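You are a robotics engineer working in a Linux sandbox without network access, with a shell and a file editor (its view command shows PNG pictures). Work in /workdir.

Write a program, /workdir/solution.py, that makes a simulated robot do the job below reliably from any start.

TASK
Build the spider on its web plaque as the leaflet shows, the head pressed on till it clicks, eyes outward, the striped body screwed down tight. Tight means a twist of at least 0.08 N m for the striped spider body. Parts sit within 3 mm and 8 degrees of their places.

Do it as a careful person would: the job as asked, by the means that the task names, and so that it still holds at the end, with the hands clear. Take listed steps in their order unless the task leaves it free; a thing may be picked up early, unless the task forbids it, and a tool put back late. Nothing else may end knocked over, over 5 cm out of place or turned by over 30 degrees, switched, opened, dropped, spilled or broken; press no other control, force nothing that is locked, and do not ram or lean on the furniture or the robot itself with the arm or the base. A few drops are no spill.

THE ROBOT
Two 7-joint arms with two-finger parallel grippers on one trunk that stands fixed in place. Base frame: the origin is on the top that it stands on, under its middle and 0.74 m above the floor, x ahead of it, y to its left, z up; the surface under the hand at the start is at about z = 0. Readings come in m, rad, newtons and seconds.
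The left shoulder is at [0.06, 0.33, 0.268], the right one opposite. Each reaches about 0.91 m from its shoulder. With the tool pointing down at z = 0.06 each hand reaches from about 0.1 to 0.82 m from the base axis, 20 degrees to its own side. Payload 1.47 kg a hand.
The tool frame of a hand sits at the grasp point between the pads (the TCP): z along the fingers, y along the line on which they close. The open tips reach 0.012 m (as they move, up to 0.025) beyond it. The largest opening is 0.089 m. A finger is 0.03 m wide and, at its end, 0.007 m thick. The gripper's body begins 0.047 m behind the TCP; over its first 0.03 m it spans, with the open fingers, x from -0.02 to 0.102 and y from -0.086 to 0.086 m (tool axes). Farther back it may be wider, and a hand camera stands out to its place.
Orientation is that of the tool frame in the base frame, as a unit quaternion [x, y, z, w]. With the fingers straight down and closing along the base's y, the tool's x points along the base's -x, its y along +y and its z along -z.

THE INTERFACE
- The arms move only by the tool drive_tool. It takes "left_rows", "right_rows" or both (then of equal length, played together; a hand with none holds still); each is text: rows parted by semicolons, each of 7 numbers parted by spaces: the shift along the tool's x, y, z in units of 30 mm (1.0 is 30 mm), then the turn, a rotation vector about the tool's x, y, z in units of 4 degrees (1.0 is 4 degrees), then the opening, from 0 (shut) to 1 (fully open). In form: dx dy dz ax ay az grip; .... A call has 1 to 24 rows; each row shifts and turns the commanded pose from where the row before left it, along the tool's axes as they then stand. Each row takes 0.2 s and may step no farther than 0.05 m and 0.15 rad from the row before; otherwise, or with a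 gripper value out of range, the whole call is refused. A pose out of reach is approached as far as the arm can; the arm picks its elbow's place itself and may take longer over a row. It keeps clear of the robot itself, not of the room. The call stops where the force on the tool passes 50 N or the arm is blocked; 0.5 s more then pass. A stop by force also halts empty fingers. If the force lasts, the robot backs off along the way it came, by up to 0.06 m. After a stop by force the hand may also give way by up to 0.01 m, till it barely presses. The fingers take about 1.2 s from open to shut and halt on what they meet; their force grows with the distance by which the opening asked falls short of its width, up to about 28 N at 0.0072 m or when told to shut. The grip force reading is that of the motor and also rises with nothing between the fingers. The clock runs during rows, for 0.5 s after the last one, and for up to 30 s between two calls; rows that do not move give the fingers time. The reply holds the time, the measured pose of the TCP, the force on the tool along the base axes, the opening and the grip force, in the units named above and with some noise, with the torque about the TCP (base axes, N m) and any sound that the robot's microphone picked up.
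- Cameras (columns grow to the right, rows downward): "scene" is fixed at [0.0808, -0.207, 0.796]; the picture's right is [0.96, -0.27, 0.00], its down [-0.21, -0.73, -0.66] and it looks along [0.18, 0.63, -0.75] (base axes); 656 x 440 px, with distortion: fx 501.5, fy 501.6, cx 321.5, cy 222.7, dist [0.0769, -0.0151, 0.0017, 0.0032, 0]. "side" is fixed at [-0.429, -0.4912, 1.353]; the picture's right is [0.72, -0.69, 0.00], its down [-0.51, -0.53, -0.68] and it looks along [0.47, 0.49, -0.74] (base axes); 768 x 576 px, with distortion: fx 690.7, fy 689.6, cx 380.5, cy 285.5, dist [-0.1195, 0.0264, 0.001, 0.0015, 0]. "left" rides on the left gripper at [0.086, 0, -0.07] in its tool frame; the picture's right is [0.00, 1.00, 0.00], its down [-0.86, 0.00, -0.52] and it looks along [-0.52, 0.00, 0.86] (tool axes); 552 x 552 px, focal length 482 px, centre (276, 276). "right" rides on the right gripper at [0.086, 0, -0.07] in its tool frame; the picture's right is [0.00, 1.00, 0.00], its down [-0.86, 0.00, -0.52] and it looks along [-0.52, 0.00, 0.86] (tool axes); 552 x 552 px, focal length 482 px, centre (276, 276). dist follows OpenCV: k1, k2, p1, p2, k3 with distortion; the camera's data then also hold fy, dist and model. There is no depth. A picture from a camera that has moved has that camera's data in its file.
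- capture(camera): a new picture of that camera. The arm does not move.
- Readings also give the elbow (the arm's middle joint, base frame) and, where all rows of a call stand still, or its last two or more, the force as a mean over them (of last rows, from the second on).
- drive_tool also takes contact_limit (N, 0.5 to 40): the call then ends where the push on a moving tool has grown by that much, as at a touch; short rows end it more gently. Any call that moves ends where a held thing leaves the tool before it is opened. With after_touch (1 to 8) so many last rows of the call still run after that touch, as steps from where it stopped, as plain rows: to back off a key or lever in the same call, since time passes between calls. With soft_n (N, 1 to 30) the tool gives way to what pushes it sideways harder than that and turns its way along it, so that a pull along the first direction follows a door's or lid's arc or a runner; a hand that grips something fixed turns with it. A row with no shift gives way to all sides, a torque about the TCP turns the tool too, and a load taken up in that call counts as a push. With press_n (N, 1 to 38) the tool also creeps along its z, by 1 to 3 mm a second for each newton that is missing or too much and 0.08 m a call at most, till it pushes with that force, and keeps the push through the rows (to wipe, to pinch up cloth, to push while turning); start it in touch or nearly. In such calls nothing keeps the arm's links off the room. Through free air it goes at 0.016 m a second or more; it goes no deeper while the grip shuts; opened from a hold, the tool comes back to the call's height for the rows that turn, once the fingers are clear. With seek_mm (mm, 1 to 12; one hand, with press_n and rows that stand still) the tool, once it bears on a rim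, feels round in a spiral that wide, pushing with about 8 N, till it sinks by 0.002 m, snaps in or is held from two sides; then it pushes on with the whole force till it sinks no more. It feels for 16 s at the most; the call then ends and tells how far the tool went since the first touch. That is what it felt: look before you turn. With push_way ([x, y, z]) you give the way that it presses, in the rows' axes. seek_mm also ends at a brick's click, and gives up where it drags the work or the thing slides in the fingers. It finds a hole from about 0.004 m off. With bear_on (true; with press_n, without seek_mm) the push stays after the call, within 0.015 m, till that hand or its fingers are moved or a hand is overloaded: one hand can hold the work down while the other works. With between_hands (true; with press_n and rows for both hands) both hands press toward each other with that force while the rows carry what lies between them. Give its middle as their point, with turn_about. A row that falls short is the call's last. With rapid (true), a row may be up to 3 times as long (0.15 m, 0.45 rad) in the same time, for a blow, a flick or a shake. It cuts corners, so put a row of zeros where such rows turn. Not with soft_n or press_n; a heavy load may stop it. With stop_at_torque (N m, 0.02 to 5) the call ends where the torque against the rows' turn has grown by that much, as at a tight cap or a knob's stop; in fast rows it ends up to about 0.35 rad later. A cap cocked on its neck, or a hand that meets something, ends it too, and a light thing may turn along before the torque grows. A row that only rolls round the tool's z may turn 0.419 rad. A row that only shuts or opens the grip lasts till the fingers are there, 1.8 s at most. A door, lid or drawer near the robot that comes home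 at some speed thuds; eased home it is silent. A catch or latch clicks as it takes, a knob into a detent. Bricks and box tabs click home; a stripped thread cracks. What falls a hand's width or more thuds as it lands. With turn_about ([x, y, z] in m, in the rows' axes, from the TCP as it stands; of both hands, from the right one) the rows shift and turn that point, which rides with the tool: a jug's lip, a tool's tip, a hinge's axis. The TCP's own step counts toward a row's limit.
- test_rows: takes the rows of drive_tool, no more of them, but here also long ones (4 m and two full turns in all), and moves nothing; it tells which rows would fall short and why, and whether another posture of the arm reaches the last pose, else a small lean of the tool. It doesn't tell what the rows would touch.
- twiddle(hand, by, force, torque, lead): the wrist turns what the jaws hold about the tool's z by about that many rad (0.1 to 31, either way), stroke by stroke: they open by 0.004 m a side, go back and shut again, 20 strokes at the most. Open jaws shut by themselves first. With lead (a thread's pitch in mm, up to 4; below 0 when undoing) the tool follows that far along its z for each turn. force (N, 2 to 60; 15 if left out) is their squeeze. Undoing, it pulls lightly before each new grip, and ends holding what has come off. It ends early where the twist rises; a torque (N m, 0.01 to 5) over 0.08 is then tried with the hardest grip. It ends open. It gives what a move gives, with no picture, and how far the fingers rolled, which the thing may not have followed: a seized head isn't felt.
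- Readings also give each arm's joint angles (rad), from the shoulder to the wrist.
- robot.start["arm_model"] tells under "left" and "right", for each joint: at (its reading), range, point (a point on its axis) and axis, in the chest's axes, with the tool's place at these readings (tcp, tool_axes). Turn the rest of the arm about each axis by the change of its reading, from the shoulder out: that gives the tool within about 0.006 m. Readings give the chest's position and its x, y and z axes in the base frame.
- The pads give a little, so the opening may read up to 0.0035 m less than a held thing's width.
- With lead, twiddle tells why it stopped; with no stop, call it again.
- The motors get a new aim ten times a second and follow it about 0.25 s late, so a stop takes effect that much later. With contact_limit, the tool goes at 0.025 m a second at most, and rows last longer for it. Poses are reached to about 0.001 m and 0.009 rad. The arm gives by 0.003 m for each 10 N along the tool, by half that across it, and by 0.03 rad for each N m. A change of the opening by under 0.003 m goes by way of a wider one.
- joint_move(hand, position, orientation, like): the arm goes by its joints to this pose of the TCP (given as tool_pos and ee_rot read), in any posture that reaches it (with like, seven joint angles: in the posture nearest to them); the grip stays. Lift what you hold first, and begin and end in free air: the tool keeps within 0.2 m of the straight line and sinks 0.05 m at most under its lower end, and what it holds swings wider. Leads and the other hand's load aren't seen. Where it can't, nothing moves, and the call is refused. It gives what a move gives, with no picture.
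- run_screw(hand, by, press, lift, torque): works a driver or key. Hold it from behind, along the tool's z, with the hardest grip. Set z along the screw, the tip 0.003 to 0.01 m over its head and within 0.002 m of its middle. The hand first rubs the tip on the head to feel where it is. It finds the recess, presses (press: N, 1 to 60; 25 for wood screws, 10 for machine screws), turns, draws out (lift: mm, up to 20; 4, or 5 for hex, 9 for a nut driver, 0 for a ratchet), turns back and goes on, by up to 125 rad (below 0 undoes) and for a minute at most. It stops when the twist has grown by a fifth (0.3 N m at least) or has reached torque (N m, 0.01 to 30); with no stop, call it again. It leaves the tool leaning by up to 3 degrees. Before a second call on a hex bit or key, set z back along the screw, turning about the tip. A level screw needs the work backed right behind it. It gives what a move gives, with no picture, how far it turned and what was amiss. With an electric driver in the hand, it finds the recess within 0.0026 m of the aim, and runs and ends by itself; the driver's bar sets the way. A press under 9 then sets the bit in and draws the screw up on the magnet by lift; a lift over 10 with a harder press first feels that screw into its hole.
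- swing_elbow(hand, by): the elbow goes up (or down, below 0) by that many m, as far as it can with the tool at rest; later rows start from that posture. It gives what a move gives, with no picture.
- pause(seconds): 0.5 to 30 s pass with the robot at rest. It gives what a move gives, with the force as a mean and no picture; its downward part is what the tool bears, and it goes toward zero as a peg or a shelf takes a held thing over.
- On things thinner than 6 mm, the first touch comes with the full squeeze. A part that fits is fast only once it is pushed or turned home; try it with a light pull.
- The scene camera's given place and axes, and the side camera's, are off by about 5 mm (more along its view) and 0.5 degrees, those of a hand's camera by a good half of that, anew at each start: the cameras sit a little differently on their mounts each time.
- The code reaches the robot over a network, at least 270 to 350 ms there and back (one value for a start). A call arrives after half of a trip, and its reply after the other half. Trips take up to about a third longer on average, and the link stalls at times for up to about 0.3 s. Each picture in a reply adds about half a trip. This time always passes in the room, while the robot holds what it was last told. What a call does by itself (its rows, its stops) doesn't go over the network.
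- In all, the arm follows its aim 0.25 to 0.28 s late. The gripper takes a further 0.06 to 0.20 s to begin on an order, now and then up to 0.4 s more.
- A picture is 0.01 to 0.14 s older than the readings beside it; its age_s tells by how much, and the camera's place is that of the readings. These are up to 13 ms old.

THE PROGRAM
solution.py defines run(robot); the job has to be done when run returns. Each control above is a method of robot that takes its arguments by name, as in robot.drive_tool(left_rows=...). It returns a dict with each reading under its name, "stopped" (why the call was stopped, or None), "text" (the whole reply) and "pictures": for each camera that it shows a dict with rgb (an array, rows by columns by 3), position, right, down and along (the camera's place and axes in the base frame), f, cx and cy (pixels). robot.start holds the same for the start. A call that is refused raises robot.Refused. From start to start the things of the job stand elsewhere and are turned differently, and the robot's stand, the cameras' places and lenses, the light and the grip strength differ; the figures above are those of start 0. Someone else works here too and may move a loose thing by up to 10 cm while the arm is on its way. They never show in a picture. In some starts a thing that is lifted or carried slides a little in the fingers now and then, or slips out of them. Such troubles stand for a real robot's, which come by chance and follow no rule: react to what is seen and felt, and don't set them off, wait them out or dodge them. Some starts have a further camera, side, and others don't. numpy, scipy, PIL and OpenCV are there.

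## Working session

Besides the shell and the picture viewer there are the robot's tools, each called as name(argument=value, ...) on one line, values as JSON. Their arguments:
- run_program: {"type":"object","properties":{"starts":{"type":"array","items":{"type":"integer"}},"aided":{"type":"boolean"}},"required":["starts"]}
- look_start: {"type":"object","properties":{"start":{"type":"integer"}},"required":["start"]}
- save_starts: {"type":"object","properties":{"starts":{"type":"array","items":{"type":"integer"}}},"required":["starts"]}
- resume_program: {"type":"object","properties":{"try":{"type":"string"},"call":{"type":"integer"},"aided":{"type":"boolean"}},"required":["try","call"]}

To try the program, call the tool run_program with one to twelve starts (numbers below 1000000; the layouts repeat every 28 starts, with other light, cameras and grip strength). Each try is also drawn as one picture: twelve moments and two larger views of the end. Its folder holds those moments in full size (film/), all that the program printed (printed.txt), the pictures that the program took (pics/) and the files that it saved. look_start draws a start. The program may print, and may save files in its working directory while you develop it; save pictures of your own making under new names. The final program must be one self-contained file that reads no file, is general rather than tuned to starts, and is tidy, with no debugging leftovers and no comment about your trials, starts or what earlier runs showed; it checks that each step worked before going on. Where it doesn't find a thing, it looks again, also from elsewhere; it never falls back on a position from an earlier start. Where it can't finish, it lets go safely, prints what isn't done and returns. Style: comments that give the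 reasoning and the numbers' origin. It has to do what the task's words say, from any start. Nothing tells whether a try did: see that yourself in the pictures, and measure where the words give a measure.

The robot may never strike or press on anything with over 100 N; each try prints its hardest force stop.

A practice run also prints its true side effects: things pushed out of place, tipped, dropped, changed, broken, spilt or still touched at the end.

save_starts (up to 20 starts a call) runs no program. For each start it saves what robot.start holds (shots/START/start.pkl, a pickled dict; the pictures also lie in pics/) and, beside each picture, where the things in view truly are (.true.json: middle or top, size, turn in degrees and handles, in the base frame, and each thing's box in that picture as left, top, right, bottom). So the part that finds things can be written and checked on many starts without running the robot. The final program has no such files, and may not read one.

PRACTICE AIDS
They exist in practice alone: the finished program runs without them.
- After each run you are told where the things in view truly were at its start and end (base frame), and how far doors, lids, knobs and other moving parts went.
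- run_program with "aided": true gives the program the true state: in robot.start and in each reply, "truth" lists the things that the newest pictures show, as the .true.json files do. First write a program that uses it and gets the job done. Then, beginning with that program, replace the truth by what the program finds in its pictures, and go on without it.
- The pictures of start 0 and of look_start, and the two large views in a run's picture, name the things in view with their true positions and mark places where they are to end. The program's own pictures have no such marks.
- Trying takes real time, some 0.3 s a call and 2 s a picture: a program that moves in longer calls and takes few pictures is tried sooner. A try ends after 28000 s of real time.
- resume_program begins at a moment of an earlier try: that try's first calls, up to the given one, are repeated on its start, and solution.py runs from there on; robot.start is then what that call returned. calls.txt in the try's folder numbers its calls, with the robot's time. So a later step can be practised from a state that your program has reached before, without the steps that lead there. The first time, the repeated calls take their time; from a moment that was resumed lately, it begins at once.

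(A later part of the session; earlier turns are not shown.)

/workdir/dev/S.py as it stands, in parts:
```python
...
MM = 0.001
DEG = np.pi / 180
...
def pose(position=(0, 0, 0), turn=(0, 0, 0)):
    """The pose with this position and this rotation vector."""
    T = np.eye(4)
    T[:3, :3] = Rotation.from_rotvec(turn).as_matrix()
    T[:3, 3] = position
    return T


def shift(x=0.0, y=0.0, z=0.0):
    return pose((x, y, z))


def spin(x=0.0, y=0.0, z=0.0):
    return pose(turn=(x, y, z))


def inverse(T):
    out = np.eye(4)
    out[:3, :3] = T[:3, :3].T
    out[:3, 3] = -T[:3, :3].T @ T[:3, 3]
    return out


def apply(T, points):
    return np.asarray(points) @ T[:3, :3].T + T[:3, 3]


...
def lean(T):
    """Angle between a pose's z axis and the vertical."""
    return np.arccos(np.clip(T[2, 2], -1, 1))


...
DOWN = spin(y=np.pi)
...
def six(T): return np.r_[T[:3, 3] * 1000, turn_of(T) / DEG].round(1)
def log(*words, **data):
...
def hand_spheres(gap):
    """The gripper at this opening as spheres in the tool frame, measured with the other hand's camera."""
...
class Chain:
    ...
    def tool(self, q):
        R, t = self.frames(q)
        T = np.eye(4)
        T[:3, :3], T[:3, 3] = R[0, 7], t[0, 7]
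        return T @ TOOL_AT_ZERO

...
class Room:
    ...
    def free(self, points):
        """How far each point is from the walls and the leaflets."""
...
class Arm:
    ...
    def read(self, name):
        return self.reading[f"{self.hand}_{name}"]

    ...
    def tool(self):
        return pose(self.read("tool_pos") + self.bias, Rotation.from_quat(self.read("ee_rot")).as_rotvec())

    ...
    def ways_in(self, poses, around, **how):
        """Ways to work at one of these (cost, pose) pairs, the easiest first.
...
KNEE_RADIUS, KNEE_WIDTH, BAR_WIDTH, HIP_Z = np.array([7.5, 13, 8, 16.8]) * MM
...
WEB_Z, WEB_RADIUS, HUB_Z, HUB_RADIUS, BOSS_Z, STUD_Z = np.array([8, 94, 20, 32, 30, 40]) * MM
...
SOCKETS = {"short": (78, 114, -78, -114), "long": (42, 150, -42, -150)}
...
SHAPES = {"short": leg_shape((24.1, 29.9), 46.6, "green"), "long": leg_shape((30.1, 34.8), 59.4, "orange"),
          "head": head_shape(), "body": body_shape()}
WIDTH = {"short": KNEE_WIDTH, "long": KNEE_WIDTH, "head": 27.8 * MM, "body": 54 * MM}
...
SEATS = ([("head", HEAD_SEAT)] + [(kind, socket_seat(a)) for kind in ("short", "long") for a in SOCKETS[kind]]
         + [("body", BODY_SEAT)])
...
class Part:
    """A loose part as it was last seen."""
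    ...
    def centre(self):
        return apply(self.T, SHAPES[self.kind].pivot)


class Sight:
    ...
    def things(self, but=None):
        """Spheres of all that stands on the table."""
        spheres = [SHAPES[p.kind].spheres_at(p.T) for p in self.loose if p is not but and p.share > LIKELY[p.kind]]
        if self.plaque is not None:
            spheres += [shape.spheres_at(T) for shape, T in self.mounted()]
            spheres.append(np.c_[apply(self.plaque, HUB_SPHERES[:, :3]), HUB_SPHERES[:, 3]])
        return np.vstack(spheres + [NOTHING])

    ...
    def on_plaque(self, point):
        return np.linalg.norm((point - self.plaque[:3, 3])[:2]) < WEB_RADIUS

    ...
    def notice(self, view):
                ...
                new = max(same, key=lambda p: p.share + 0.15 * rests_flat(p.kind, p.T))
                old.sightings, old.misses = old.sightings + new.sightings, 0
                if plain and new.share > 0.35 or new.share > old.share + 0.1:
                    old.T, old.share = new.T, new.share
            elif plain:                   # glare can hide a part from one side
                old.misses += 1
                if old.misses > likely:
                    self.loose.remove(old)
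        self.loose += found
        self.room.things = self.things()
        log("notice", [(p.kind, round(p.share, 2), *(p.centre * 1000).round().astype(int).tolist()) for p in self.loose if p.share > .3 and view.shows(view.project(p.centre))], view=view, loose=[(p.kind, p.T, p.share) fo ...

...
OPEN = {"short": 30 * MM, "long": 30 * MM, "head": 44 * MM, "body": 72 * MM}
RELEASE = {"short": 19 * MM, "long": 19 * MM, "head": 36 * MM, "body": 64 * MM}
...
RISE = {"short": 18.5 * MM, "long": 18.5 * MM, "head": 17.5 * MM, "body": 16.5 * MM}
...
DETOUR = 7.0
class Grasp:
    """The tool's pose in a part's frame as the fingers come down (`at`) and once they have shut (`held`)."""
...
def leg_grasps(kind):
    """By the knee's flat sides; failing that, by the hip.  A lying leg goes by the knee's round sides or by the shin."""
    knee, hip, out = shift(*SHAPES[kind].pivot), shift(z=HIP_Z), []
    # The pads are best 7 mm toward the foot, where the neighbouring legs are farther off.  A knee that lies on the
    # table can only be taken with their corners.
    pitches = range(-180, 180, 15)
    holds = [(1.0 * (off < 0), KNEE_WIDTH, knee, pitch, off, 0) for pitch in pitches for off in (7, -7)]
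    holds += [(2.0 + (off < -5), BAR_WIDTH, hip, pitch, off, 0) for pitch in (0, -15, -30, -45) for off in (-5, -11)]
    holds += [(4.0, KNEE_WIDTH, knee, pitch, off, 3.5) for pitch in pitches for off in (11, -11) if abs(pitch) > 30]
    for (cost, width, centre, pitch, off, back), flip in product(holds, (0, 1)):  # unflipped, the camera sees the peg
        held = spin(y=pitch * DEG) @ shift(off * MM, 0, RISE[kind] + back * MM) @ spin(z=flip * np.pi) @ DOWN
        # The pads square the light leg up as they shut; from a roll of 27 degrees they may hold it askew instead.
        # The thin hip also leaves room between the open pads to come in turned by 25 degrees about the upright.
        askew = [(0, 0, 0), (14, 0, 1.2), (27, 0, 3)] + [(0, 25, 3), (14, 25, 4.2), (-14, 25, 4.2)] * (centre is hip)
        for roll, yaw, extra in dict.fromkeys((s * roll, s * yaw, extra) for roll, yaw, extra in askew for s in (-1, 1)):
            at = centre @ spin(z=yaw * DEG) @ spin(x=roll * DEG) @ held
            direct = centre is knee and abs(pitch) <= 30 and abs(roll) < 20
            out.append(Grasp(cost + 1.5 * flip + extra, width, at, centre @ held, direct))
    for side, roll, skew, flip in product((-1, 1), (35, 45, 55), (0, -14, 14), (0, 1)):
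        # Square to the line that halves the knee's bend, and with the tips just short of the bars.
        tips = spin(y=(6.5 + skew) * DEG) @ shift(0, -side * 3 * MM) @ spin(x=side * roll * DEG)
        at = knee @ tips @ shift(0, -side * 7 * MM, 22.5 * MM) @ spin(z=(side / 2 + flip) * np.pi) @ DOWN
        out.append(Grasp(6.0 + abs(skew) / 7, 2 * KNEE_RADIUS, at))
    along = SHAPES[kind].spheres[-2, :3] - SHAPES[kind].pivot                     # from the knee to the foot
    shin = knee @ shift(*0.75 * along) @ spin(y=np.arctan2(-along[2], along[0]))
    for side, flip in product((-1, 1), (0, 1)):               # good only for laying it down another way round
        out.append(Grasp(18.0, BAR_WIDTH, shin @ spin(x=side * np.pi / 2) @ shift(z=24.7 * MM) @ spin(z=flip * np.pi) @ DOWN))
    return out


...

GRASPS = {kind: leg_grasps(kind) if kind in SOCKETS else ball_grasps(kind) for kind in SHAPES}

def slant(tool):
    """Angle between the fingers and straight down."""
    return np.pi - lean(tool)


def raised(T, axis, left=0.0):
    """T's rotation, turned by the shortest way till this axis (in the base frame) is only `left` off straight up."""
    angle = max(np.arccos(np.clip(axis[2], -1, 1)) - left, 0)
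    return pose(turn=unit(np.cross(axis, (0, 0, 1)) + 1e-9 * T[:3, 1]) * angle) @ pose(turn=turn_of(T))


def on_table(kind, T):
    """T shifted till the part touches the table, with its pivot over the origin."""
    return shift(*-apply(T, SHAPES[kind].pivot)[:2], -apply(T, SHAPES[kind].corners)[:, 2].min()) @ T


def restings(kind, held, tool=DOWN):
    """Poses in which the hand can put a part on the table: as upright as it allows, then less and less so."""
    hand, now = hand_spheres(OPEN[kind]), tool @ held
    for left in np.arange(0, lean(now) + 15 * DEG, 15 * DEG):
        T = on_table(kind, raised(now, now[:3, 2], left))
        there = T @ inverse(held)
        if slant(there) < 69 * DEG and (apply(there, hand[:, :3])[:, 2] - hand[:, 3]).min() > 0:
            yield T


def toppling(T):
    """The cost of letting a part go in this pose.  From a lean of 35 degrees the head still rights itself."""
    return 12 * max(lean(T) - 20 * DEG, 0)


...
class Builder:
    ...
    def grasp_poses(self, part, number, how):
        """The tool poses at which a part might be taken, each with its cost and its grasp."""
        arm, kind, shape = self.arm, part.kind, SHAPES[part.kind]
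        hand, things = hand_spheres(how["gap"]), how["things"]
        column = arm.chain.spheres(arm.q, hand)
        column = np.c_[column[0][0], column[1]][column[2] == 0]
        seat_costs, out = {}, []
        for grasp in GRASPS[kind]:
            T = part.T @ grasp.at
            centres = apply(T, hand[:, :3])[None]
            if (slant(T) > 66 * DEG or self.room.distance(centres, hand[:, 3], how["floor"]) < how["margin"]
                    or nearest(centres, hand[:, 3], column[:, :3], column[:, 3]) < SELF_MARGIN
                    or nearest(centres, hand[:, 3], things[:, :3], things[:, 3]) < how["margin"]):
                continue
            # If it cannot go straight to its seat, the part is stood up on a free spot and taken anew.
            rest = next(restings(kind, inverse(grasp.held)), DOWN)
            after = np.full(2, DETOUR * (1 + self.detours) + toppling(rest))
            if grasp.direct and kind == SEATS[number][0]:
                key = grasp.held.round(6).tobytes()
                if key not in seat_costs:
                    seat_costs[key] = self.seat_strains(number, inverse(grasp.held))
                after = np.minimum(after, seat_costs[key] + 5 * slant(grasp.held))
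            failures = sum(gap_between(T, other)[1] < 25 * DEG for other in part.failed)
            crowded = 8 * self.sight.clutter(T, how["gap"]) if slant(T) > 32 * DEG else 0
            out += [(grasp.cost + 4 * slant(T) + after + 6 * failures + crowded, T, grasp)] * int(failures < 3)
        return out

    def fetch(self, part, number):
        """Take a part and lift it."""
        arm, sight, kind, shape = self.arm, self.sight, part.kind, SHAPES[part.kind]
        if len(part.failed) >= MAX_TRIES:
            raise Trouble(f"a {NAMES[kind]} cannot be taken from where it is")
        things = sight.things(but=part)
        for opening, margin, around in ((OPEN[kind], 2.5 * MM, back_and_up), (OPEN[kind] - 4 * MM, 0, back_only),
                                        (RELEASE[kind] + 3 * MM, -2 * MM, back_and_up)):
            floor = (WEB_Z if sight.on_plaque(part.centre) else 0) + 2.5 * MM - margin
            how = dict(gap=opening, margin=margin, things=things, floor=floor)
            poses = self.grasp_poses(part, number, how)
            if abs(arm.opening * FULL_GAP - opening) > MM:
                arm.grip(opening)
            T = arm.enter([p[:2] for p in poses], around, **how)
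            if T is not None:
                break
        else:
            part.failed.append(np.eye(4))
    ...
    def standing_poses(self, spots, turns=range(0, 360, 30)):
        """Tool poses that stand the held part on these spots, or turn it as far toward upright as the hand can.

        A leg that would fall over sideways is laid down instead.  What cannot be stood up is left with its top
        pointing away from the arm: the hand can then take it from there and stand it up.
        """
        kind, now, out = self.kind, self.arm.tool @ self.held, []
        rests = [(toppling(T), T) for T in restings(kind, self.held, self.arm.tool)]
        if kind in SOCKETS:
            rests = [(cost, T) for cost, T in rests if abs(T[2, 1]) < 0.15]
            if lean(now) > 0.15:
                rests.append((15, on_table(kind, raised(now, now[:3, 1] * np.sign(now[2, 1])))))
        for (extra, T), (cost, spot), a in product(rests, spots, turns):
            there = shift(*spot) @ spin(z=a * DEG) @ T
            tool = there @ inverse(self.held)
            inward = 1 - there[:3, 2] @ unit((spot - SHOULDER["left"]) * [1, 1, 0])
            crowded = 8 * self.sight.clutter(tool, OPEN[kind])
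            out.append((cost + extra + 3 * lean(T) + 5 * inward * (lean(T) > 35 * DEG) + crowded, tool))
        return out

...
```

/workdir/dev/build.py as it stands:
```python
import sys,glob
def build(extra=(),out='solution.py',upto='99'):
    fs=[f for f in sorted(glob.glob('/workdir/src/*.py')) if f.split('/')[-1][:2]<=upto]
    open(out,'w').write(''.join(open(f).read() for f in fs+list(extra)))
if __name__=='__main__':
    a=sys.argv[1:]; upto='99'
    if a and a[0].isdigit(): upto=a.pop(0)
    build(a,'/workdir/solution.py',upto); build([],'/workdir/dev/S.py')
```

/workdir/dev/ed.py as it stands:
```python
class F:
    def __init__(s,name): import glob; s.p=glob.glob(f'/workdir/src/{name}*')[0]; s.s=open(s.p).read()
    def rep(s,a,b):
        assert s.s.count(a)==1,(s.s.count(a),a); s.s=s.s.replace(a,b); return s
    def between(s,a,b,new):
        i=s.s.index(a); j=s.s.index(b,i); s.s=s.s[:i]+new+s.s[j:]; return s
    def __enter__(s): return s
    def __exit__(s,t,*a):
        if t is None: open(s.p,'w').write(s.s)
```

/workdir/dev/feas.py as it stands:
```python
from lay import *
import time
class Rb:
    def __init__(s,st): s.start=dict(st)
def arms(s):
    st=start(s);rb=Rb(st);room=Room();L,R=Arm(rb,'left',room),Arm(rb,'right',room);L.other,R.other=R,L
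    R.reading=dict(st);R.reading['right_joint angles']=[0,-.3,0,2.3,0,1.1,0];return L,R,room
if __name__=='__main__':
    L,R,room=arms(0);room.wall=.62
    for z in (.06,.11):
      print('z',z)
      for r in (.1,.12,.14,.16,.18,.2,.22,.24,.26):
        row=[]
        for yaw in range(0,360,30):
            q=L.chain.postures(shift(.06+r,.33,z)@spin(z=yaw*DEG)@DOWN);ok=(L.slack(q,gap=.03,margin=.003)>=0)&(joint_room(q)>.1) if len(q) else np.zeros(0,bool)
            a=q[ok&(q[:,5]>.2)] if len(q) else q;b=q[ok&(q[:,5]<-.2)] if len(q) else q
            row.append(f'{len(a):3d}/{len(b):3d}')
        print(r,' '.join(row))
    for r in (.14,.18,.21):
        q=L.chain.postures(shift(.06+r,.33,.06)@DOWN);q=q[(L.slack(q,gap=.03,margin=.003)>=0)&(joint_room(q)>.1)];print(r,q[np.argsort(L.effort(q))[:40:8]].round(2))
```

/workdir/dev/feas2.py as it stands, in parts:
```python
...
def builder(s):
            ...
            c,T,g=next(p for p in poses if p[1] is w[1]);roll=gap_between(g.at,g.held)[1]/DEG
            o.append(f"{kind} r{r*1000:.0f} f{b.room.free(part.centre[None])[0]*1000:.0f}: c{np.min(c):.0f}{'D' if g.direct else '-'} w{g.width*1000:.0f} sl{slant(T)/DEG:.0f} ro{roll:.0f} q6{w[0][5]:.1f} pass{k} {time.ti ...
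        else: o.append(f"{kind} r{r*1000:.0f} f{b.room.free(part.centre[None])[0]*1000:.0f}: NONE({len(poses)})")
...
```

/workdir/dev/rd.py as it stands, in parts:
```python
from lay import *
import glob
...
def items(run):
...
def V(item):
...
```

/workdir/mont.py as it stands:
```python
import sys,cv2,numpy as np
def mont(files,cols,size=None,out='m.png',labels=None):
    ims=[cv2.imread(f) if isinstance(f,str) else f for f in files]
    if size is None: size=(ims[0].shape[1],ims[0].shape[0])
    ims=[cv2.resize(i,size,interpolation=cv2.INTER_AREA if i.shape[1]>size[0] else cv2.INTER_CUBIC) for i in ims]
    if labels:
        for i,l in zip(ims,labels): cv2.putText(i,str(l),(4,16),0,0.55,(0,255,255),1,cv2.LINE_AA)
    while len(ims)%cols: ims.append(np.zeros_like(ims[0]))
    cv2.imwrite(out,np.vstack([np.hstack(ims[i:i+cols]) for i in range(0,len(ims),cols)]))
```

```bash
cd /workdir && for s in 119 127 112 116 121; do echo "=== $s"; awk '/DROP/{f=1} f' runs/032_start$s/log.txt | grep -E "DROP|SLIP|SETB|anyhow|fetch head|fetch body|set down|hold head|hold body|pressed|shut" | cut -c1-125 | awk '{k=$2 $3 $4 $5 $6; if(k==p) n++; else n=0; p=k; if(n<1) print}' | grep -vE "shut 0.01[34]" | head -36; done
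```

```text
=== 119
  246 DROP head [0.351 0.371 0.141]
  247 SLIPPED head [0.334 0.327 0.141]
  374 anyhow [508.4 135.8  14.7  70.  -76.   72.7] 93.751 0.863
  381 SETBACK there is no way to it
  410 anyhow [508.6 136.2  14.3  69.7 -76.2  72.9] 93.635 0.865
  416 SETBACK there is no way to it
  460 anyhow [508.1 135.9  14.4  70.2 -75.4  72.2] 93.646 0.811
  465 SETBACK there is no way to it
  487 anyhow [508.2 136.1  14.8  70.5 -76.2  72.4] 94.226 0.875
  494 SETBACK there is no way to it
  522 anyhow [508.4 136.3  14.7  70.2 -76.1  72.8] 93.876 0.821
  529 SETBACK there is no way to it
  549 anyhow [508.1 135.9  14.3  69.9 -75.6  72. ] 93.59 0.776
  555 SETBACK there is no way to it
  666 anyhow [508.2 136.3  14.9  70.5 -76.3  71.9] 94.341 0.861
  673 SETBACK there is no way to it
  775 anyhow [508.5 136.1  14.2  69.7 -76.3  73.1] 93.667 0.84
  782 SETBACK there is no way to it
  829 anyhow [508.1 136.1  14.5  70.3 -75.3  71.7] 93.722 0.874
  837 SETBACK there is no way to it
  970 anyhow [469.2 439.4  -2.   -1.7   1.3 109.2] 1.798 0.18
 1037 anyhow [521.8 541.6  -2.3   0.4  -1.7  98.4] 1.543 0.111
 1060 anyhow [525.8 541.4   0.   -1.2   1.5  85.2] 1.74 0.286
 1081 anyhow [525.6 541.3  -0.4  -1.3   1.7  86.5] 1.96 0.237
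 1152 anyhow [469.3 440.2  -1.7  -0.8  -0.1  96.8] 0.707 0.142
 1218 anyhow [524.3 540.8  -2.6  -2.3   1.8  86.4] 2.672 0.203
 1245 anyhow [525.1 540.8  -1.3  -3.    1.5  86. ] 3.051 0.246
 1279 anyhow [524.4 540.9  -2.2  -1.5   1.5  84.5] 1.884 0.191
 1315 anyhow [476.1 445.4  -0.7  -0.5   0.1  36.4] 0.47 0.162
 1384 anyhow [ 120.6  486.1    2.3   -0.1    1.2 -172. ] 0.785 0.102
 1505 anyhow [158.2 223.5   0.2  -2.6   0.1  46.2] 2.564 0.173
=== 127
  103 DROP head [0.318 0.278 0.155]
  105 SLIPPED head [0.273 0.262 0.154]
  173 anyhow [455.8 409.7   8.1  56.2   4.7  -2.2] 56.402 0.759
  179 SETBACK there is no way to it
  213 anyhow [455.9 409.5   8.1  55.3   4.5  -2.1] 55.506 0.802
  220 SETBACK there is no way to it
  249 anyhow [456.1 409.3   7.9  54.1   3.9  -2.9] 54.19 0.754
  255 SETBACK there is no way to it
  309 anyhow [455.8 409.6   7.7  55.8   4.8  -2.6] 55.995 0.784
  317 SETBACK there is no way to it
  348 anyhow [456.9 408.3   5.9  44.8   1.5  -7.7] 44.795 0.738
  354 SETBACK there is no way to it
  375 anyhow [455.9 409.7   7.9  55.2   4.5  -2.5] 55.413 0.791
  383 SETBACK there is no way to it
  438 anyhow [457.3 408.    5.8  43.6   0.6  -9.2] 43.584 0.719
  444 SETBACK there is no way to it
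  549 anyhow [456.  409.7   8.7  56.6   4.3  -2.2] 56.751 0.736
  556 SETBACK there is no way to it
  623 anyhow [334.  471.8  -0.7   0.4   0.8  77.3] 0.852 0.137
  643 anyhow [332.  472.2  -1.3   2.4  -4.   78.3] 4.354 0.142
  665 anyhow [332.  472.1  -0.6   1.5  -1.  132.6] 1.404 0.178
=== 112
  137 DROP head [0.398 0.43  0.148]
  139 SLIPPED head [0.378 0.387 0.149]
  196 anyhow [315.1 586.3  26.6 169.2  40.1   2.7] 173.669 0.661
  217 [13] fetch head [315.1 586.3  26.6 169.2  40.1   2.7] cost [29.485 29.485] slant 9.785 grasp [  7.6   9.8  -2.6   7.9 -
  220 shut 0.028 [ 0.1  0.4 -0.8 -0.2  0.2 -0.1] [ 1.  -0.3  0.3]
  250 [14] hold head [ 1.331 -0.889 -0.81   0.114 -3.276  1.621] 0.698 0.028
  258 set down head [414.2 485.4  20.4 120.8  61.5  68.3] [-0.  -0.2  0.3 -0.1  0.  -0.2] [-0.1  1.3  0.7]
  316 anyhow [415.6 485.6  20.6 121.7  64.3  66.7] 122.078 0.838
  327 [17] fetch head [415.6 485.6  20.6 121.7  64.3  66.7] cost [25.62 25.62] slant 3.473 grasp [  9.6  13.1   3.8  31.3 -54
  331 shut 0.027 [-0.2 -0.6 -0.4 -0.3 -0.   0.1] [-0.8 -0.3 -0.3]
  350 [18] hold head [ 1.479 -0.68   0.01  -0.047 -1.126  2.032] 0.854 0.027
  356 set down head [ 418.7  474.7   11.4  -59.7  -89.  -139.6] [ 1.6 -0.4 -1.3 -0.  -0.1  0.1] [-0.3 -0.4  1.1]
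  393 anyhow [418.6 479.4  14.5  64.  113.  122.7] 93.257 0.811
  404 [21] fetch head [418.6 479.4  14.5  64.  113.  122.7] cost [26.344 26.344] slant 3.577 grasp [ 10.8  15.2  12.5  46.7 -
  408 shut 0.027 [ 0.5  0.3 -0.1  0.2 -0.2  0.2] [ 0.4 -0.8  0.2]
  431 [22] hold head [ 1.141 -0.598  0.085 -0.065  1.926  2.909] 0.748 0.027
  440 set down head [420.5  27.4   6.7  46.    1.1  56.9] [ 0.2 -0.5  0.7  0.1  0.   0.1] [0.2 0.5 0.7]
  498 anyhow [436.3  -2.2  25.9 157.1  -9.8  19.2] 154.549 0.785
  512 [28] fetch head [436.3  -2.2  25.9 157.1  -9.8  19.2] cost [43.905 43.905] slant 19.85 grasp [  8.2  10.7   0.1  23.5 -
  517 shut 0.027 [ 0.1 -0.  -0.6  0.1 -0.1 -0.1] [ 0.   0.1 -0.7]
  535 [29] hold head [ 1.102 -1.533 -0.156  1.457  3.016  2.733] 0.783 0.027
  541 set down head [264.1  26.1  13.8  97.2  20.3  75.7] [ 1.1 -0.1 -0.6 -0.1  0.  -0. ] [ 0.2  1.  -0.4]
  566 anyhow [263.9  23.6  14.8 104.7  15.7  80.8] 93.705 0.889
  575 [32] fetch head [263.9  23.6  14.8 104.7  15.7  80.8] cost [39.919 39.919] slant 7.031 grasp [ 13.2  13.4  12.5  39.  -
  581 shut 0.028 [0.5 0.4 0.7 0.2 0.3 0.1] [ 0.4  0.  -0.3]
  598 [33] hold head [ 0.943 -1.037 -1.016  0.26  -0.859  0.622] 0.77 0.028
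  604 set down head [417.2  24.1   6.8  51.9   6.8 103.3] [ 1.2  0.5  0.5 -0.1  0.1 -0. ] [-0.1  0.1  0.9]
  657 anyhow [440.8  16.6  24.1 138.9  49.2  44.4] 137.692 0.857
  668 [39] fetch head [440.8  16.6  24.1 138.9  49.2  44.4] cost [52.52 52.52] slant 32.723 grasp [ 10.5  14.6   8.   39.  -6
  673 shut 0.027 [-0.4  0.1  0.6 -0.2  0.  -0.1] [ 0.5 -0.8  1. ]
  691 [40] hold head [ 1.231 -1.238 -0.859  0.005  3.882  4.07 ] 0.858 0.027
  697 set down head [504.7  37.6   8.6  63.2  23.  100.6] [ 0.9 -0.3  0.1  0.   0.   0. ] [ 0.3  0.4 -0.6]
  724 anyhow [504.7  37.5   7.9  59.8  24.5 100.4] 55.732 0.921
  734 [43] fetch head [504.7  37.5   7.9  59.8  24.5 100.4] cost [52.343 52.343] slant 4.92 grasp [   9.6   13.1   21.3   61.
  739 shut 0.028 [-0.3 -0.7  0.2 -0.1  0.2  0.2] [ 0.9 -0.9 -0.4]
  763 [44] hold head [ 1.09  -1.108  0.641 -0.644 -0.296  1.286] 0.912 0.028
=== 116
  164 DROP head [0.361 0.143 0.142]
  165 SLIPPED head [0.344 0.188 0.141]
  208 anyhow [ 308.5   80.7   -0.6   -2.6    1.3 -141.5] 2.222 0.774
  231 [13] fetch head [ 308.5   80.7   -0.6   -2.6    1.3 -141.5] cost [0.866 6.491] slant 2.222 grasp [   2.    0.   30. -18
  235 shut 0.028 [ 0.2  0.9 -0.7 -0.1 -0.2  0.1] [ 0.6 -1.2  0.2]
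  242 [14] hold head [-1.2   -0.243  0.127  1.167  3.69   0.584] 0.863 0.028
  254 SETBACK it cannot be brought to its place when held so
  259 [19] hold head [-0.907 -0.007 -1.557  0.395 -1.633  0.048] 0.758 0.028
  265 set down head [ 380.    80.     0.     0.    -0.  -124.5] [-0.2 -0.6  1.4 -0.1  0.2  0.2] [-0.1 -0.4 -1.4]
  308 anyhow [ 378.8   77.7   -0.4   -3.2   -0.6 -124.5] 2.633 0.693
  332 [22] fetch head [ 378.8   77.7   -0.4   -3.2   -0.6 -124.5] cost [4.072 7.913] slant 17.523 grasp [  4.2  -0.   31.2 17
  336 shut 0.028 [-0.2  0.3 -1.3 -0.1 -0.3  0.1] [ 0.   0.4 -0.7]
  345 [23] hold head [-2.045 -0.159 -1.457  0.695  3.426  7.379] 0.833 0.028
  978 [107] fetch body [461.8  23.1   0.2   0.   -0.7  -0. ] cost [0.643 4.436] slant 0.747 grasp [  0.    0.   36.5   0.  18
  984 shut 0.053 [ 0.6  0.7 -0.  -0.1 -0.1  0. ] [-0.3  0.5 -0.4]
  991 DROP body [0.31  0.195 0.144]
  993 SLIPPED body [0.279 0.233 0.143]
 1113 anyhow [268.7 164.6  54.7 176.2  -8.4  -7.6] 174.009 0.167
 1225 anyhow [291.6 176.4  26.9 -60.1  15.6  56.1] 59.359 0.301
 1264 anyhow [286.6 184.9  44.8 -53.8  -7.8  -6.9] 54.37 0.857
 1289 [130] fetch body [286.6 184.9  44.8 -53.8  -7.8  -6.9] cost [ 4.397 10.796] slant 54.37 grasp [  0.    0.   36.5   0.  
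 1295 shut 0.053 [ 0.5  0.1 -1.2  0.3 -0.1  0. ] [-0.7 -0.6  0. ]
 1304 [131] hold body [-0.066  0.502 -0.303  1.246  0.975 -0.222] 0.849 0.053
=== 121
  278 DROP head [0.374 0.222 0.132]
  280 SLIPPED head [0.345 0.261 0.131]
  340 anyhow [362.3 399.6  11.4  53.1 -56.2  39.8] 75.379 0.732
  351 [21] fetch head [362.3 399.6  11.4  53.1 -56.2  39.8] cost [15.683 15.683] slant 9.78 grasp [  16.6    8.5   17.    27.
  355 shut 0.028 [ 0.1 -0.3 -0.2 -0.3  0.1 -0. ] [-1.4  1.   0.7]
  369 [22] hold head [ 0.536 -0.829 -0.779  0.67  -2.534 -0.472] 0.908 0.028
  376 set down head [430.1 158.6   4.8  13.6 -26.9  16.5] [ 0.2 -0.4 -0.7  0.1 -0.2  0.1] [ 0.3 -0.6  0.8]
  403 anyhow [435.  163.4  -0.1  -0.    1.3  13.3] 1.34 0.811
  417 [25] fetch head [435.  163.4  -0.1  -0.    1.3  13.3] cost [2.696 6.539] slant 13.666 grasp [ -2.5   0.   29.4 178.5  -
  421 shut 0.028 [-0.6  0.5 -1.  -0.1  0.2  0.1] [ 0.2 -0.1  0.3]
  436 [26] hold head [-1.404 -0.013 -1.235 -0.283  0.194  0.51 ] 0.853 0.028
 1083 [110] fetch body [489.9  27.3   0.2  -0.1  -0.7  -0. ] cost [0.363 6.602] slant 0.674 grasp [  0.    0.   36.5   0.  18
 1090 shut 0.054 [ 0.2 -0.1  0.3  0.2  0.2  0.2] [ 0.3 -0.3  0.4]
 1097 DROP body [0.434 0.117 0.124]
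 1099 SLIPPED body [0.408 0.158 0.123]
 1159 anyhow [156.4 -48.3  28.2 -79.3  74.5 -64. ] 100.499 0.751
 1180 [115] fetch body [156.4 -48.3  28.2 -79.3  74.5 -64. ] cost [8.785 8.785] slant 25.562 grasp [  15.9    0.    24.3   -0
 1185 shut 0.054 [ 0.1  0.1 -0.7 -0.   0.2 -0.1] [ 0.4 -0.4  0.4]
 1209 [116] hold body [-2.118 -0.012 -1.896 -0.034  0.145 -0.238] 0.868 0.054
 1217 set down body [419.8 154.8   4.4  23.4   0.9 177.7] [ 0.5  0.6  0.1 -0.1  0.  -0. ] [-0.2  0.6  0.8]
 1256 anyhow [422.3 154.   -0.9  -0.5   0.2  -0.6] 0.558 0.869
 1280 [119] fetch body [422.3 154.   -0.9  -0.5   0.2  -0.6] cost [0.33  6.647] slant 0.558 grasp [  0.    0.   36.5   0.  18
 1286 shut 0.054 [-0.7  0.2  0.8  0.  -0.1 -0.1] [-0.4 -0.2  0.3]
 1296 [120] hold body [ 0.217 -0.066  0.1    0.04   0.503  0.195] 0.873 0.054
```

```bash
cd /workdir && cat > dev/t25.py <<'EOF'
from rd import *
for run,n in (('032_start125',22),('032_start114',14),('032_start130',None)):
    it=items(run)
    if n is None: n=max(i for i,x in enumerate(it) if x[0]=='hold')
    v=V(it[n]);T=it[n][1]['T'];held=inverse(v.tool)@T
    print(run,'tool slant',slant(v.tool)/DEG,'lean',lean(T)/DEG,'pivot in tool',apply(held,SHAPES['head'].pivot)*1000)
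    hand,now=hand_spheres(OPEN['head']),v.tool@held
    for left in np.arange(0, lean(now) + 15 * DEG, 15 * DEG):
        R=on_table('head', raised(now, now[:3, 2], left));there=R@inverse(held)
        print('  ',round(left/DEG),round(slant(there)/DEG),round((apply(there, hand[:, :3])[:, 2] - hand[:, 3]).min()*1000,1))
EOF
python3 dev/t25.py; awk '/DROP/{f=1} f' runs/032_start130/log.txt | grep -vE "notice|track" | cut -c1-170 | awk '{k=$2 $3 $4 $5 $6; if(k==p) n++; else n=0; p=k; if(n<1) print}' | tail -8;  grep -vE "notice|track" runs/032_start112/log.txt | cut -c1-230 | tail -32
```

```text
032_start125 tool slant 30.75201645702505 lean 90.41755191291469 pivot in tool [-0.929  0.04  18.149]
   0 120 -121.1
   15 105 -78.7
   30 90 -47.2
   45 76 -17.4
   60 61 -1.2
   75 46 -1.0
   90 31 -0.2
   105 31 -0.1
032_start114 tool slant 20.58752581306939 lean 12.126911391278885 pivot in tool [ 6.166 -0.922 11.782]
   0 33 -13.3
   15 21 -6.8
032_start130 tool slant 44.7202257124505 lean 45.72739433166336 pivot in tool [ 0.99  -0.083 15.794]
   0 90 -52.4
   15 75 -21.0
   30 60 -1.2
   45 45 -0.2
   60 45 -0.2
  513   reply 289.5 stopped in row 8 (left hand): the force on the tool changed by as much as was asked; the commanded pose now lies on the row's line, as far along as th
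  513 set down head [269.7 -59.1  17.3  99.7  31.1  11.9] [-0.5 -0.3  0.8  0.1  0.1  0. ] [-0.6  1.1  0.5]
  541 anyhow [270.3 -56.1  15.2  89.9  28.8  10.5] 94.21 0.91
  547 [34] fetch head [270.3 -56.1  15.2  89.9  28.8  10.5] cost [34.728 34.728] slant 4.297 grasp [ -1.   17.2  12.5  76.6 -64.3  76.6] q [ 1.325  0.239 -0.264  2.199  0
  552 shut 0.027 [ 0.6  0.3 -0.1  0.1  0.  -0. ] [ 0.4 -0.4 -0.5]
  569 [35] hold head [ 1.77   1.779  1.639  0.443  0.013 -1.137] 0.864 0.027
  569 SETBACK there is no room to put it down
  585   reply 340.1 stopped in row 14 (left hand): the force on the tool changed by as much as was asked; the commanded pose now lies on the row's line, as far along as t
 1415 [102] hold long [-0.89  -0.629 -1.382 -1.345  8.256 -3.632] 0.684 0.015
 1425   reply 934.1 stopped in row 8 (left hand): the force on the tool changed by as much as was asked; the commanded pose now lies on the row's line, as far along as the tool got stopped in row 8 (left hand): the force on the to
 1425 set down long [274.9  65.6   0.    0.    0.   -1.2] [-0.1  0.2 -0.7  0.1 -0.3  0.1] [0.1 0.5 0.4]
 1458 [104] fetch long [276.   66.1   0.    0.3  -0.3   2.3] cost [1.518 7.118] slant 0.387 grasp [ 23.1   0.   53.3   0.  180.    0. ] q [ 0.267 -0.201  0.581  2.623  0.166  0.695 -2.386] change [ 0.5 -0.3  0.  -0.1 -0.8  0.7] 0.
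 1463 shut 0.013 [-0.7  0.3  0.2 -0.   0.1 -0.1] [ 0.6  1.4 -0.3]
 1475 [105] hold long [ 0.887  0.244 -0.974 -0.649  0.278  0.3  ] 0.927 0.013
 1484 lined up long [  0.1  -0.2 -15.5   0.1  -0.   -0.1]
 1490 lowered 10.32 [-1.6 -0.8  3.2]
 1499   reply 986.7 stopped in row 3 (left hand): it sank and bears again, or is held from two sides; the commanded pose is now the measured one the left tool went since the first touch: [-0.0017, -0.0002, -0.0115]|stopped in row 
 1499 sought -1.28 [ 1.  -0.2  1.8]
 1503 pushed -1.48 [-2.   0.4  5.8] False
 1511 [109] check 7 [ 0.37   0.156 -0.238 -0.293 -0.623 -0.366] 0.955
 1522 SETBACK there is no way to it
 1532 SETBACK there is no way to it
 1544 SETBACK there is no way to it
 1575 SETBACK there is no way to it
 1586 SETBACK there is no way to it
 1615 SETBACK there is no way to it
 1626 SETBACK there is no way to it
 1638 SETBACK there is no way to it
 1649 SETBACK there is no way to it
 1665 SETBACK there is no way to it
 1673 SETBACK there is no way to it
 1679 no route [-0.937 -0.417  0.222  2.751  0.29   0.527  2.712] [ 1.47 -0.71  0.79  2.82  0.56  1.06 -0.32]
 1686 no route [-0.937 -0.417  0.222  2.751  0.29   0.527  2.712] [ 1.44 -0.73  0.77  2.83  0.62  1.07  0.12]
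 1693 no route [-0.937 -0.417  0.222  2.751  0.29   0.527  2.712] [ 1.54 -0.72  0.79  2.83  0.52  1.03 -0.76]
 1740 SETBACK there is no way to it
 1749 SETBACK there is no way to it
 1758 SETBACK there is no way to it
 1767 SETBACK there is no way to it
 1787 SETBACK there is no way to it
 1811 SETBACK there is no way to it
```

```bash
cd /workdir && cat > dev/t26.py <<'EOF'
from feas2 import *
from rd import items,V
import re
def state(run,last=None):
    s=int(run.split('start')[1]);b=builder(s%28);it=items(run);L=open(f'runs/{run}/log.txt').read().splitlines()
    l=[x for x in L if ' room ' in x and 'SETB' not in x][-1];b.room.wall=float(l.split()[2])
    b.room.leaflets=[pose(np.array(a[:3])/1000,np.array(a[3:])*DEG) for a in (eval(m) for m in re.findall(r'array\((\[.*?\])\)',l))]
    b.room.front=min(T[0,3] for T in b.room.leaflets)+.18
    k=max(i for i,x in enumerate(it) if x[0]=='notice' and (last is None or i<=last))
    b.sight.loose=[Part(*p) for p in it[k][1]['loose']];b.room.things=b.sight.things();b.sight.bare[:]=True
    return b,L
def explain(b,part,number):
    arm,sight,kind=b.arm,b.sight,part.kind
    print(kind,six(part.T),'free',b.room.free(part.centre[None]),'wall',b.room.wall,[six(T) for T in b.room.leaflets])
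    for opening, margin, around in ((OPEN[kind], 2.5 * MM, back_and_up), (OPEN[kind] - 4 * MM, 0, back_only),(RELEASE[kind] + 3 * MM, -2 * MM, back_and_up)):
        how=dict(gap=opening,margin=margin,things=sight.things(but=part),floor=2.5*MM-margin)
        poses=b.grasp_poses(part,number,how)
        w=next(arm.ways_in([p[:2] for p in poses],around,**how),None)
        print(len(poses),w and (w[0],slant(w[1])/DEG))
if __name__=='__main__':
    for run,P in (('032_start119',(508.4,135.8,14.7,70,-76,72.7)),('032_start127',(455.8,409.7,8.1,56.2,4.7,-2.2))):
        b,L=state(run,25);T=pose(np.array(P[:3])/1000,np.array(P[3:])*DEG)
        print([(p.kind,round(p.share,2),(p.centre*1000).round()) for p in b.sight.loose if np.linalg.norm(p.centre-T[:3,3])<.1])
        part=min([p for p in b.sight.loose if p.kind=='head'],key=lambda p:np.linalg.norm(p.centre-T[:3,3]));part.T=T
        explain(b,part,0)
    b,L=state('032_start112')
    print([(p.kind,round(p.share,2),(p.centre*1000).round()) for p in b.sight.loose if p.share>.4])
    explain(b,max([p for p in b.sight.loose if p.kind=='long'],key=lambda p:p.share),8)
EOF
python3 dev/t26.py
```

```text
[('body', 0.81, array([432., 124.,  20.])), ('head', 0.43, array([426., 110.,  13.])), ('head', 0.94, array([509., 123.,  14.]))]
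head [508.4 135.8  14.7  70.  -76.   72.7] free [0.023] wall 0.64 [array([528., 292.,   0.,   0.,   0.,   0.]), array([ 512., -312.,    0.,    0.,    0.,    0.])]
0 None
0 None
0 None
[('long', 0.93, array([422., 493.,  35.])), ('head', 0.79, array([457., 399.,  15.])), ('long', 0.16, array([427., 462.,   7.]))]
head [455.8 409.7   8.1  56.2   4.7  -2.2] free [0.019] wall 0.596 [array([468., 324.,   0.,   0.,   0.,  -2.])]
0 None
0 None
0 None
[('long', 0.83, array([405., 609.,   7.])), ('body', 0.79, array([460.,  98.,  20.])), ('long', 0.83, array([405., 609.,   7.]))]
long [414.7 564.3   4.3  27.1 106.  115. ] free [0.035] wall 0.644 [array([528., 344.,   0.,   0.,   0.,   0.]), array([ 512., -312.,    0.,    0.,    0.,   -1.])]
0 None
0 None
0 None
```

```bash
cd /workdir/dev && cat > e1.py <<'EOF'
from ed import *
with F('60') as f:
    f.rep('''GRASPS = {kind:''','''def plain_grasps(kind, T):
    """From about straight above, across a ball that rests in the pose T: for when it has rolled against something."""
    shape, out = SHAPES[kind], []
    for yaw, pitch, off in product(range(0, 360, 15), (0, -12, 12), (0, -8, 8)):
        tool = shift(*apply(T, shape.pivot)) @ spin(z=yaw * DEG) @ spin(y=pitch * DEG) @ shift(off * MM, 0, RISE[kind]) @ DOWN
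        across = apply(inverse(tool) @ T, shape.corners)[:, 1]
        out.append(Grasp(5 + abs(off) / 7, np.ptp(across), inverse(T) @ tool @ shift(y=(across.min() + across.max()) / 2)))
    return out


GRASPS = {kind:''')
    f.between('def restings(','def toppling','''def restings(kind, held, tool=DOWN):
    """Poses in which the hand can leave a part on the table, with their costs: the most upright one first.

    Where the fingertips would touch the table before the part does, it has to be let go a little above it.
    """
    hand, now = hand_spheres(OPEN[kind]), tool @ held
    for left in np.arange(0, lean(now) + 10 * DEG, 10 * DEG):
        T = on_table(kind, raised(now, now[:3, 2], left))
        there = T @ inverse(held)
        fall = max((hand[:, 3] - apply(there, hand[:, :3])[:, 2]).max(), 0)
        if slant(there) < 69 * DEG and (fall < 3.5 * MM or slant(there) < 20 * DEG):
            # From a lean of 35 degrees the head still rights itself.
            yield 12 * max(lean(T) - 20 * DEG, 0) + 600 * fall, shift(z=fall) @ T
''')
    f.s=f.s[:f.s.index('def toppling')].rstrip()+'\n'
with F('70') as f:
    f.rep('''        for grasp in GRASPS[kind]:
            T = part.T @ grasp.at''','''        for grasp in GRASPS[kind] + ([] if kind in SOCKETS else plain_grasps(kind, part.T)):
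            T = part.T @ grasp.at''')
    f.rep('''            rest = next(restings(kind, inverse(grasp.held)), DOWN)
            after = np.full(2, DETOUR * (1 + self.detours) + toppling(rest))
''','''            rest = min([cost for cost, _ in islice(restings(kind, inverse(grasp.held)), 2)], default=30)
            after = np.full(2, DETOUR * (1 + self.detours) + rest)
''')
    f.rep('''        rests = [(toppling(T), T) for T in restings(kind, self.held, self.arm.tool)]
''','''        rests = list(restings(kind, self.held, self.arm.tool))
''')
    f.rep('''            floor = (WEB_Z if sight.on_plaque(part.centre) else 0) + 2.5 * MM - margin
''','''            floor = WEB_Z * sight.on_plaque(part.centre) + (1 if kind == "head" else 2.5) * MM - margin
''')
with F('50') as f:
    f.rep('''        self.loose += found
''','''        candidates, self.loose = self.loose + found, []
        for part in sorted(candidates, key=lambda p: -p.share):        # two parts cannot be in one place
            if all(np.linalg.norm(part.centre - p.centre) > 0.4 * (WIDTH[part.kind] + WIDTH[p.kind]) for p in self.loose):
                self.loose.append(part)
''')
EOF
python3 e1.py && cd .. && python3 dev/build.py && sed -i 's/floor=2.5\*MM-margin/floor=(1 if kind=="head" else 2.5)*MM-margin/; s/^    print(\[(p.kind,round(p.share,2),(p.centre\*1000).round()) for p in b.sight.loose if p.share>.4\])/    b.sight.loose.pop([i for i,p in enumerate(b.sight.loose) if p.kind=="long" and p.share>.8][-1])/' dev/t26.py && time python3 dev/t26.py
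```

```text
[('body', 0.81, array([432., 124.,  20.])), ('head', 0.43, array([426., 110.,  13.])), ('head', 0.94, array([509., 123.,  14.]))]
head [508.4 135.8  14.7  70.  -76.   72.7] free [0.023] wall 0.64 [array([528., 292.,   0.,   0.,   0.,   0.]), array([ 512., -312.,    0.,    0.,    0.,    0.])]
8 (array([ 0.281,  0.292,  0.156,  2.13 , -0.068,  0.724, -2.66 ]), np.float64(0.0))
14 (array([ 0.281,  0.292,  0.156,  2.13 , -0.068,  0.724, -2.66 ]), np.float64(0.0))
22 (array([ 0.281,  0.292,  0.156,  2.13 , -0.068,  0.724, -2.66 ]), np.float64(0.0))
[('long', 0.93, array([422., 493.,  35.])), ('head', 0.79, array([457., 399.,  15.])), ('long', 0.16, array([427., 462.,   7.]))]
head [455.8 409.7   8.1  56.2   4.7  -2.2] free [0.019] wall 0.596 [array([468., 324.,   0.,   0.,   0.,  -2.])]
2 (array([-0.161,  0.006, -0.017,  2.506,  0.   ,  0.629,  2.964]), np.float64(8.537736462515939e-07))
6 (array([-0.107,  0.009, -0.076,  2.503,  0.001,  0.63 ,  2.696]), np.float64(8.537736462515939e-07))
8 (array([ 0.458,  0.037, -0.63 ,  2.477,  0.036,  0.635,  2.94 ]), np.float64(8.537736462515939e-07))
long [414.7 564.3   4.3  27.1 106.  115. ] free [0.035] wall 0.644 [array([528., 344.,   0.,   0.,   0.,   0.]), array([ 512., -312.,    0.,    0.,    0.,   -1.])]
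0 None
0 None
0 None
real	0m7.483s
user	0m7.314s
sys	0m0.415s
```

```bash
cd /workdir/dev && cat > e1.py <<'EOF'
from ed import *
with F('60') as f:
    f.rep('''    for side, flip in product((-1, 1), (0, 1)):               # good only for laying it down another way round
        out.append(Grasp(18.0, BAR_WIDTH, shin @ spin(x=side * np.pi / 2) @ shift(z=24.7 * MM) @ spin(z=flip * np.pi) @ DOWN))
''','''    peg = shift(z=-4 * MM) @ spin(y=np.pi / 2)
    for bar, side, flip in product((shin, peg), (-1, 1), (0, 1)):     # good only for laying it down another way round
        at = bar @ spin(x=side * np.pi / 2) @ shift(z=24.7 * MM) @ spin(z=flip * np.pi) @ DOWN
        out.append(Grasp(18.0 + (bar is peg), BAR_WIDTH, at))
''')
    f.rep('''A lying leg goes by the knee's round sides or by the shin."""''','''A lying leg goes by the knee's round sides or an end."""''')
EOF
python3 e1.py && cd .. && python3 dev/build.py && python3 dev/t26.py | tail -4
cat > dev/t27.py <<'EOF'
# random resting poses of each kind all over the table, also against wall and leaflet: is there a way to take it?
from t26 import *
kind=sys.argv[1];rng=np.random.default_rng(int(sys.argv[2]));bad=0
for i in range(int(sys.argv[3])):
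    s=int(rng.integers(28));b=builder(s);arm,sight=b.arm,b.sight
    sight.loose=[];sight.bare[:]=True
    leaf=b.room.leaflets[0] if b.room.leaflets else None
    if kind in SOCKETS: T=on_table(kind,spin(z=rng.uniform(0,7))@spin(x=rng.choice([-1,1])*np.pi/2))
    else: T=on_table(kind,spin(z=rng.uniform(0,7))@spin(y=rng.choice([55,83,95,122,150,175])*DEG)@spin(z=rng.uniform(0,7)))
    mode=rng.choice(['wall','leaf','col','any'])
    for _ in range(1000):
        p=np.array([rng.uniform(.02,.6),rng.uniform(-.1,.9),0]);c=apply(shift(*p)@T,SHAPES[kind].corners)
        f=b.room.free(c).min();col=np.linalg.norm(c[:,:2]-[.06,.33],axis=1).min()-.063;pl=np.linalg.norm(c[:,:2]-sight.plaque[:2,3],axis=1).min()-.094
        if min(f,col,pl,np.linalg.norm(c[:,:2],axis=1).min()-.06)<0 or p[0]>b.room.front-.18: continue
        w=b.room.wall-c[:,1].max()
        if mode=='any' or mode=='wall' and w<.012 or mode=='leaf' and f<.012 and w>.05 or mode=='col' and col<.012: break
    part=Part(kind,shift(*p)@T,.9);sight.loose=[part];b.room.things=sight.things();number=[k for k,_ in SEATS].index(kind);t0=time.time()
    for k,(opening, margin, around) in enumerate(((OPEN[kind], 2.5 * MM, back_and_up), (OPEN[kind] - 4 * MM, 0, back_only),(RELEASE[kind] + 3 * MM, -2 * MM, back_and_up))):
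        how=dict(gap=opening,margin=margin,things=sight.things(but=part),floor=(1 if kind=='head' else 2.5)*MM-margin)
        poses=b.grasp_poses(part,number,how)
        w=next(arm.ways_in([p[:2] for p in poses],around,**how),None)
        if w: break
    c=w and next(np.min(p[0]) for p in poses if p[1] is w[1])
    print(kind,s,mode,(p*1000).round()[:2],'lean',round(lean(T)/DEG),'NONE %d'%len(poses) if not w else f'pass{k} cost {c:.0f} slant {slant(w[1])/DEG:.0f}',f'{time.time()-t0:.0f}s',flush=True)
EOF
(python3 dev/t27.py head 1 24 > /tmp/f1.txt 2>&1 & python3 dev/t27.py long 2 24 > /tmp/f2.txt 2>&1; wait; sort -k3,3 /tmp/f1.txt; sort -k3,3 /tmp/f2.txt)
```

```text
long [414.7 564.3   4.3  27.1 106.  115. ] free [0.035] wall 0.644 [array([528., 344.,   0.,   0.,   0.,   0.]), array([ 512., -312.,    0.,    0.,    0.,   -1.])]
1 (array([-0.556,  0.044, -0.006,  2.5  , -0.074,  0.526, -2.574]), np.float64(4.740845199731652))
0 None
0 None
head 1 any [136. 186.] lean 55 pass0 cost 10 slant 7 1s
head 13 any [201. 323.] lean 122 pass0 cost 14 slant 32 1s
head 4 any [368. 430.] lean 175 pass0 cost 25 slant 28 4s
head 6 any [312. -23.] lean 55 pass0 cost 9 slant 13 2s
head 1 col [114. 261.] lean 122 NONE 0 1s
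head 10 col [116. 403.] lean 83 NONE 0 1s
head 15 col [140. 330.] lean 95 NONE 0 1s
head 25 col [140. 334.] lean 95 NONE 0 1s
head 26 col [ 93. 412.] lean 55 NONE 0 1s
head 27 col [142. 325.] lean 95 NONE 0 1s
head 7 col [ 94. 404.] lean 175 NONE 0 1s
head 10 leaf [516. 333.] lean 95 pass0 cost 24 slant 0 0s
head 26 leaf [445.  88.] lean 83 pass0 cost 23 slant 0 0s
head 3 leaf [500. 190.] lean 175 pass0 cost 24 slant 35 1s
head 4 leaf [509. 407.] lean 55 pass0 cost 16 slant 0 0s
head 6 leaf [498. 305.] lean 175 pass0 cost 27 slant 13 1s
head 6 leaf [498. 313.] lean 150 pass0 cost 34 slant 0 1s
head 12 wall [444. 674.] lean 150 NONE 0 1s
head 15 wall [ 42. 568.] lean 150 NONE 2 1s
head 15 wall [174. 576.] lean 175 NONE 0 1s
head 15 wall [227. 573.] lean 122 NONE 1 1s
head 17 wall [ 52. 819.] lean 150 NONE 0 1s
head 24 wall [233. 624.] lean 122 NONE 0 1s
head 3 wall [325. 618.] lean 175 NONE 1 1s
long 18 any [466. 442.] lean 90 pass0 cost 35 slant 0 0s
long 26 any [411. 177.] lean 90 pass0 cost 15 slant 35 0s
long 27 any [197. -32.] lean 90 pass0 cost 15 slant 35 0s
long 8 any [351. -94.] lean 90 pass0 cost 15 slant 35 0s
long 9 any [221. -23.] lean 90 pass0 cost 15 slant 35 0s
long 0 col [123. 282.] lean 90 NONE 0 0s
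long 11 col [137. 315.] lean 90 NONE 1 0s
long 13 col [ 87. 448.] lean 90 pass0 cost 15 slant 35 0s
long 21 col [137. 321.] lean 90 NONE 0 0s
long 3 col [170. 323.] lean 90 pass1 cost 19 slant 55 0s
long 3 col [176. 309.] lean 90 pass0 cost 15 slant 35 0s
long 6 col [169. 339.] lean 90 pass0 cost 18 slant 45 0s
long 1 leaf [501. 486.] lean 90 pass0 cost 38 slant 0 0s
long 1 leaf [515.  38.] lean 90 pass0 cost 15 slant 35 0s
long 22 leaf [495.  18.] lean 90 pass0 cost 15 slant 35 0s
long 23 leaf [467. -36.] lean 90 pass0 cost 15 slant 35 0s
long 23 leaf [487.  45.] lean 90 pass0 cost 15 slant 35 0s
long 19 wall [245. 741.] lean 90 pass0 cost 15 slant 35 0s
long 2 wall [456. 613.] lean 90 NONE 0 0s
long 24 wall [149. 629.] lean 90 NONE 0 0s
long 3 wall [427. 594.] lean 90 pass0 cost 15 slant 35 0s
long 4 wall [222. 501.] lean 90 NONE 2 0s
long 5 wall [476. 482.] lean 90 pass0 cost 15 slant 35 0s
long 8 wall [374. 832.] lean 90 NONE 0 0s
```

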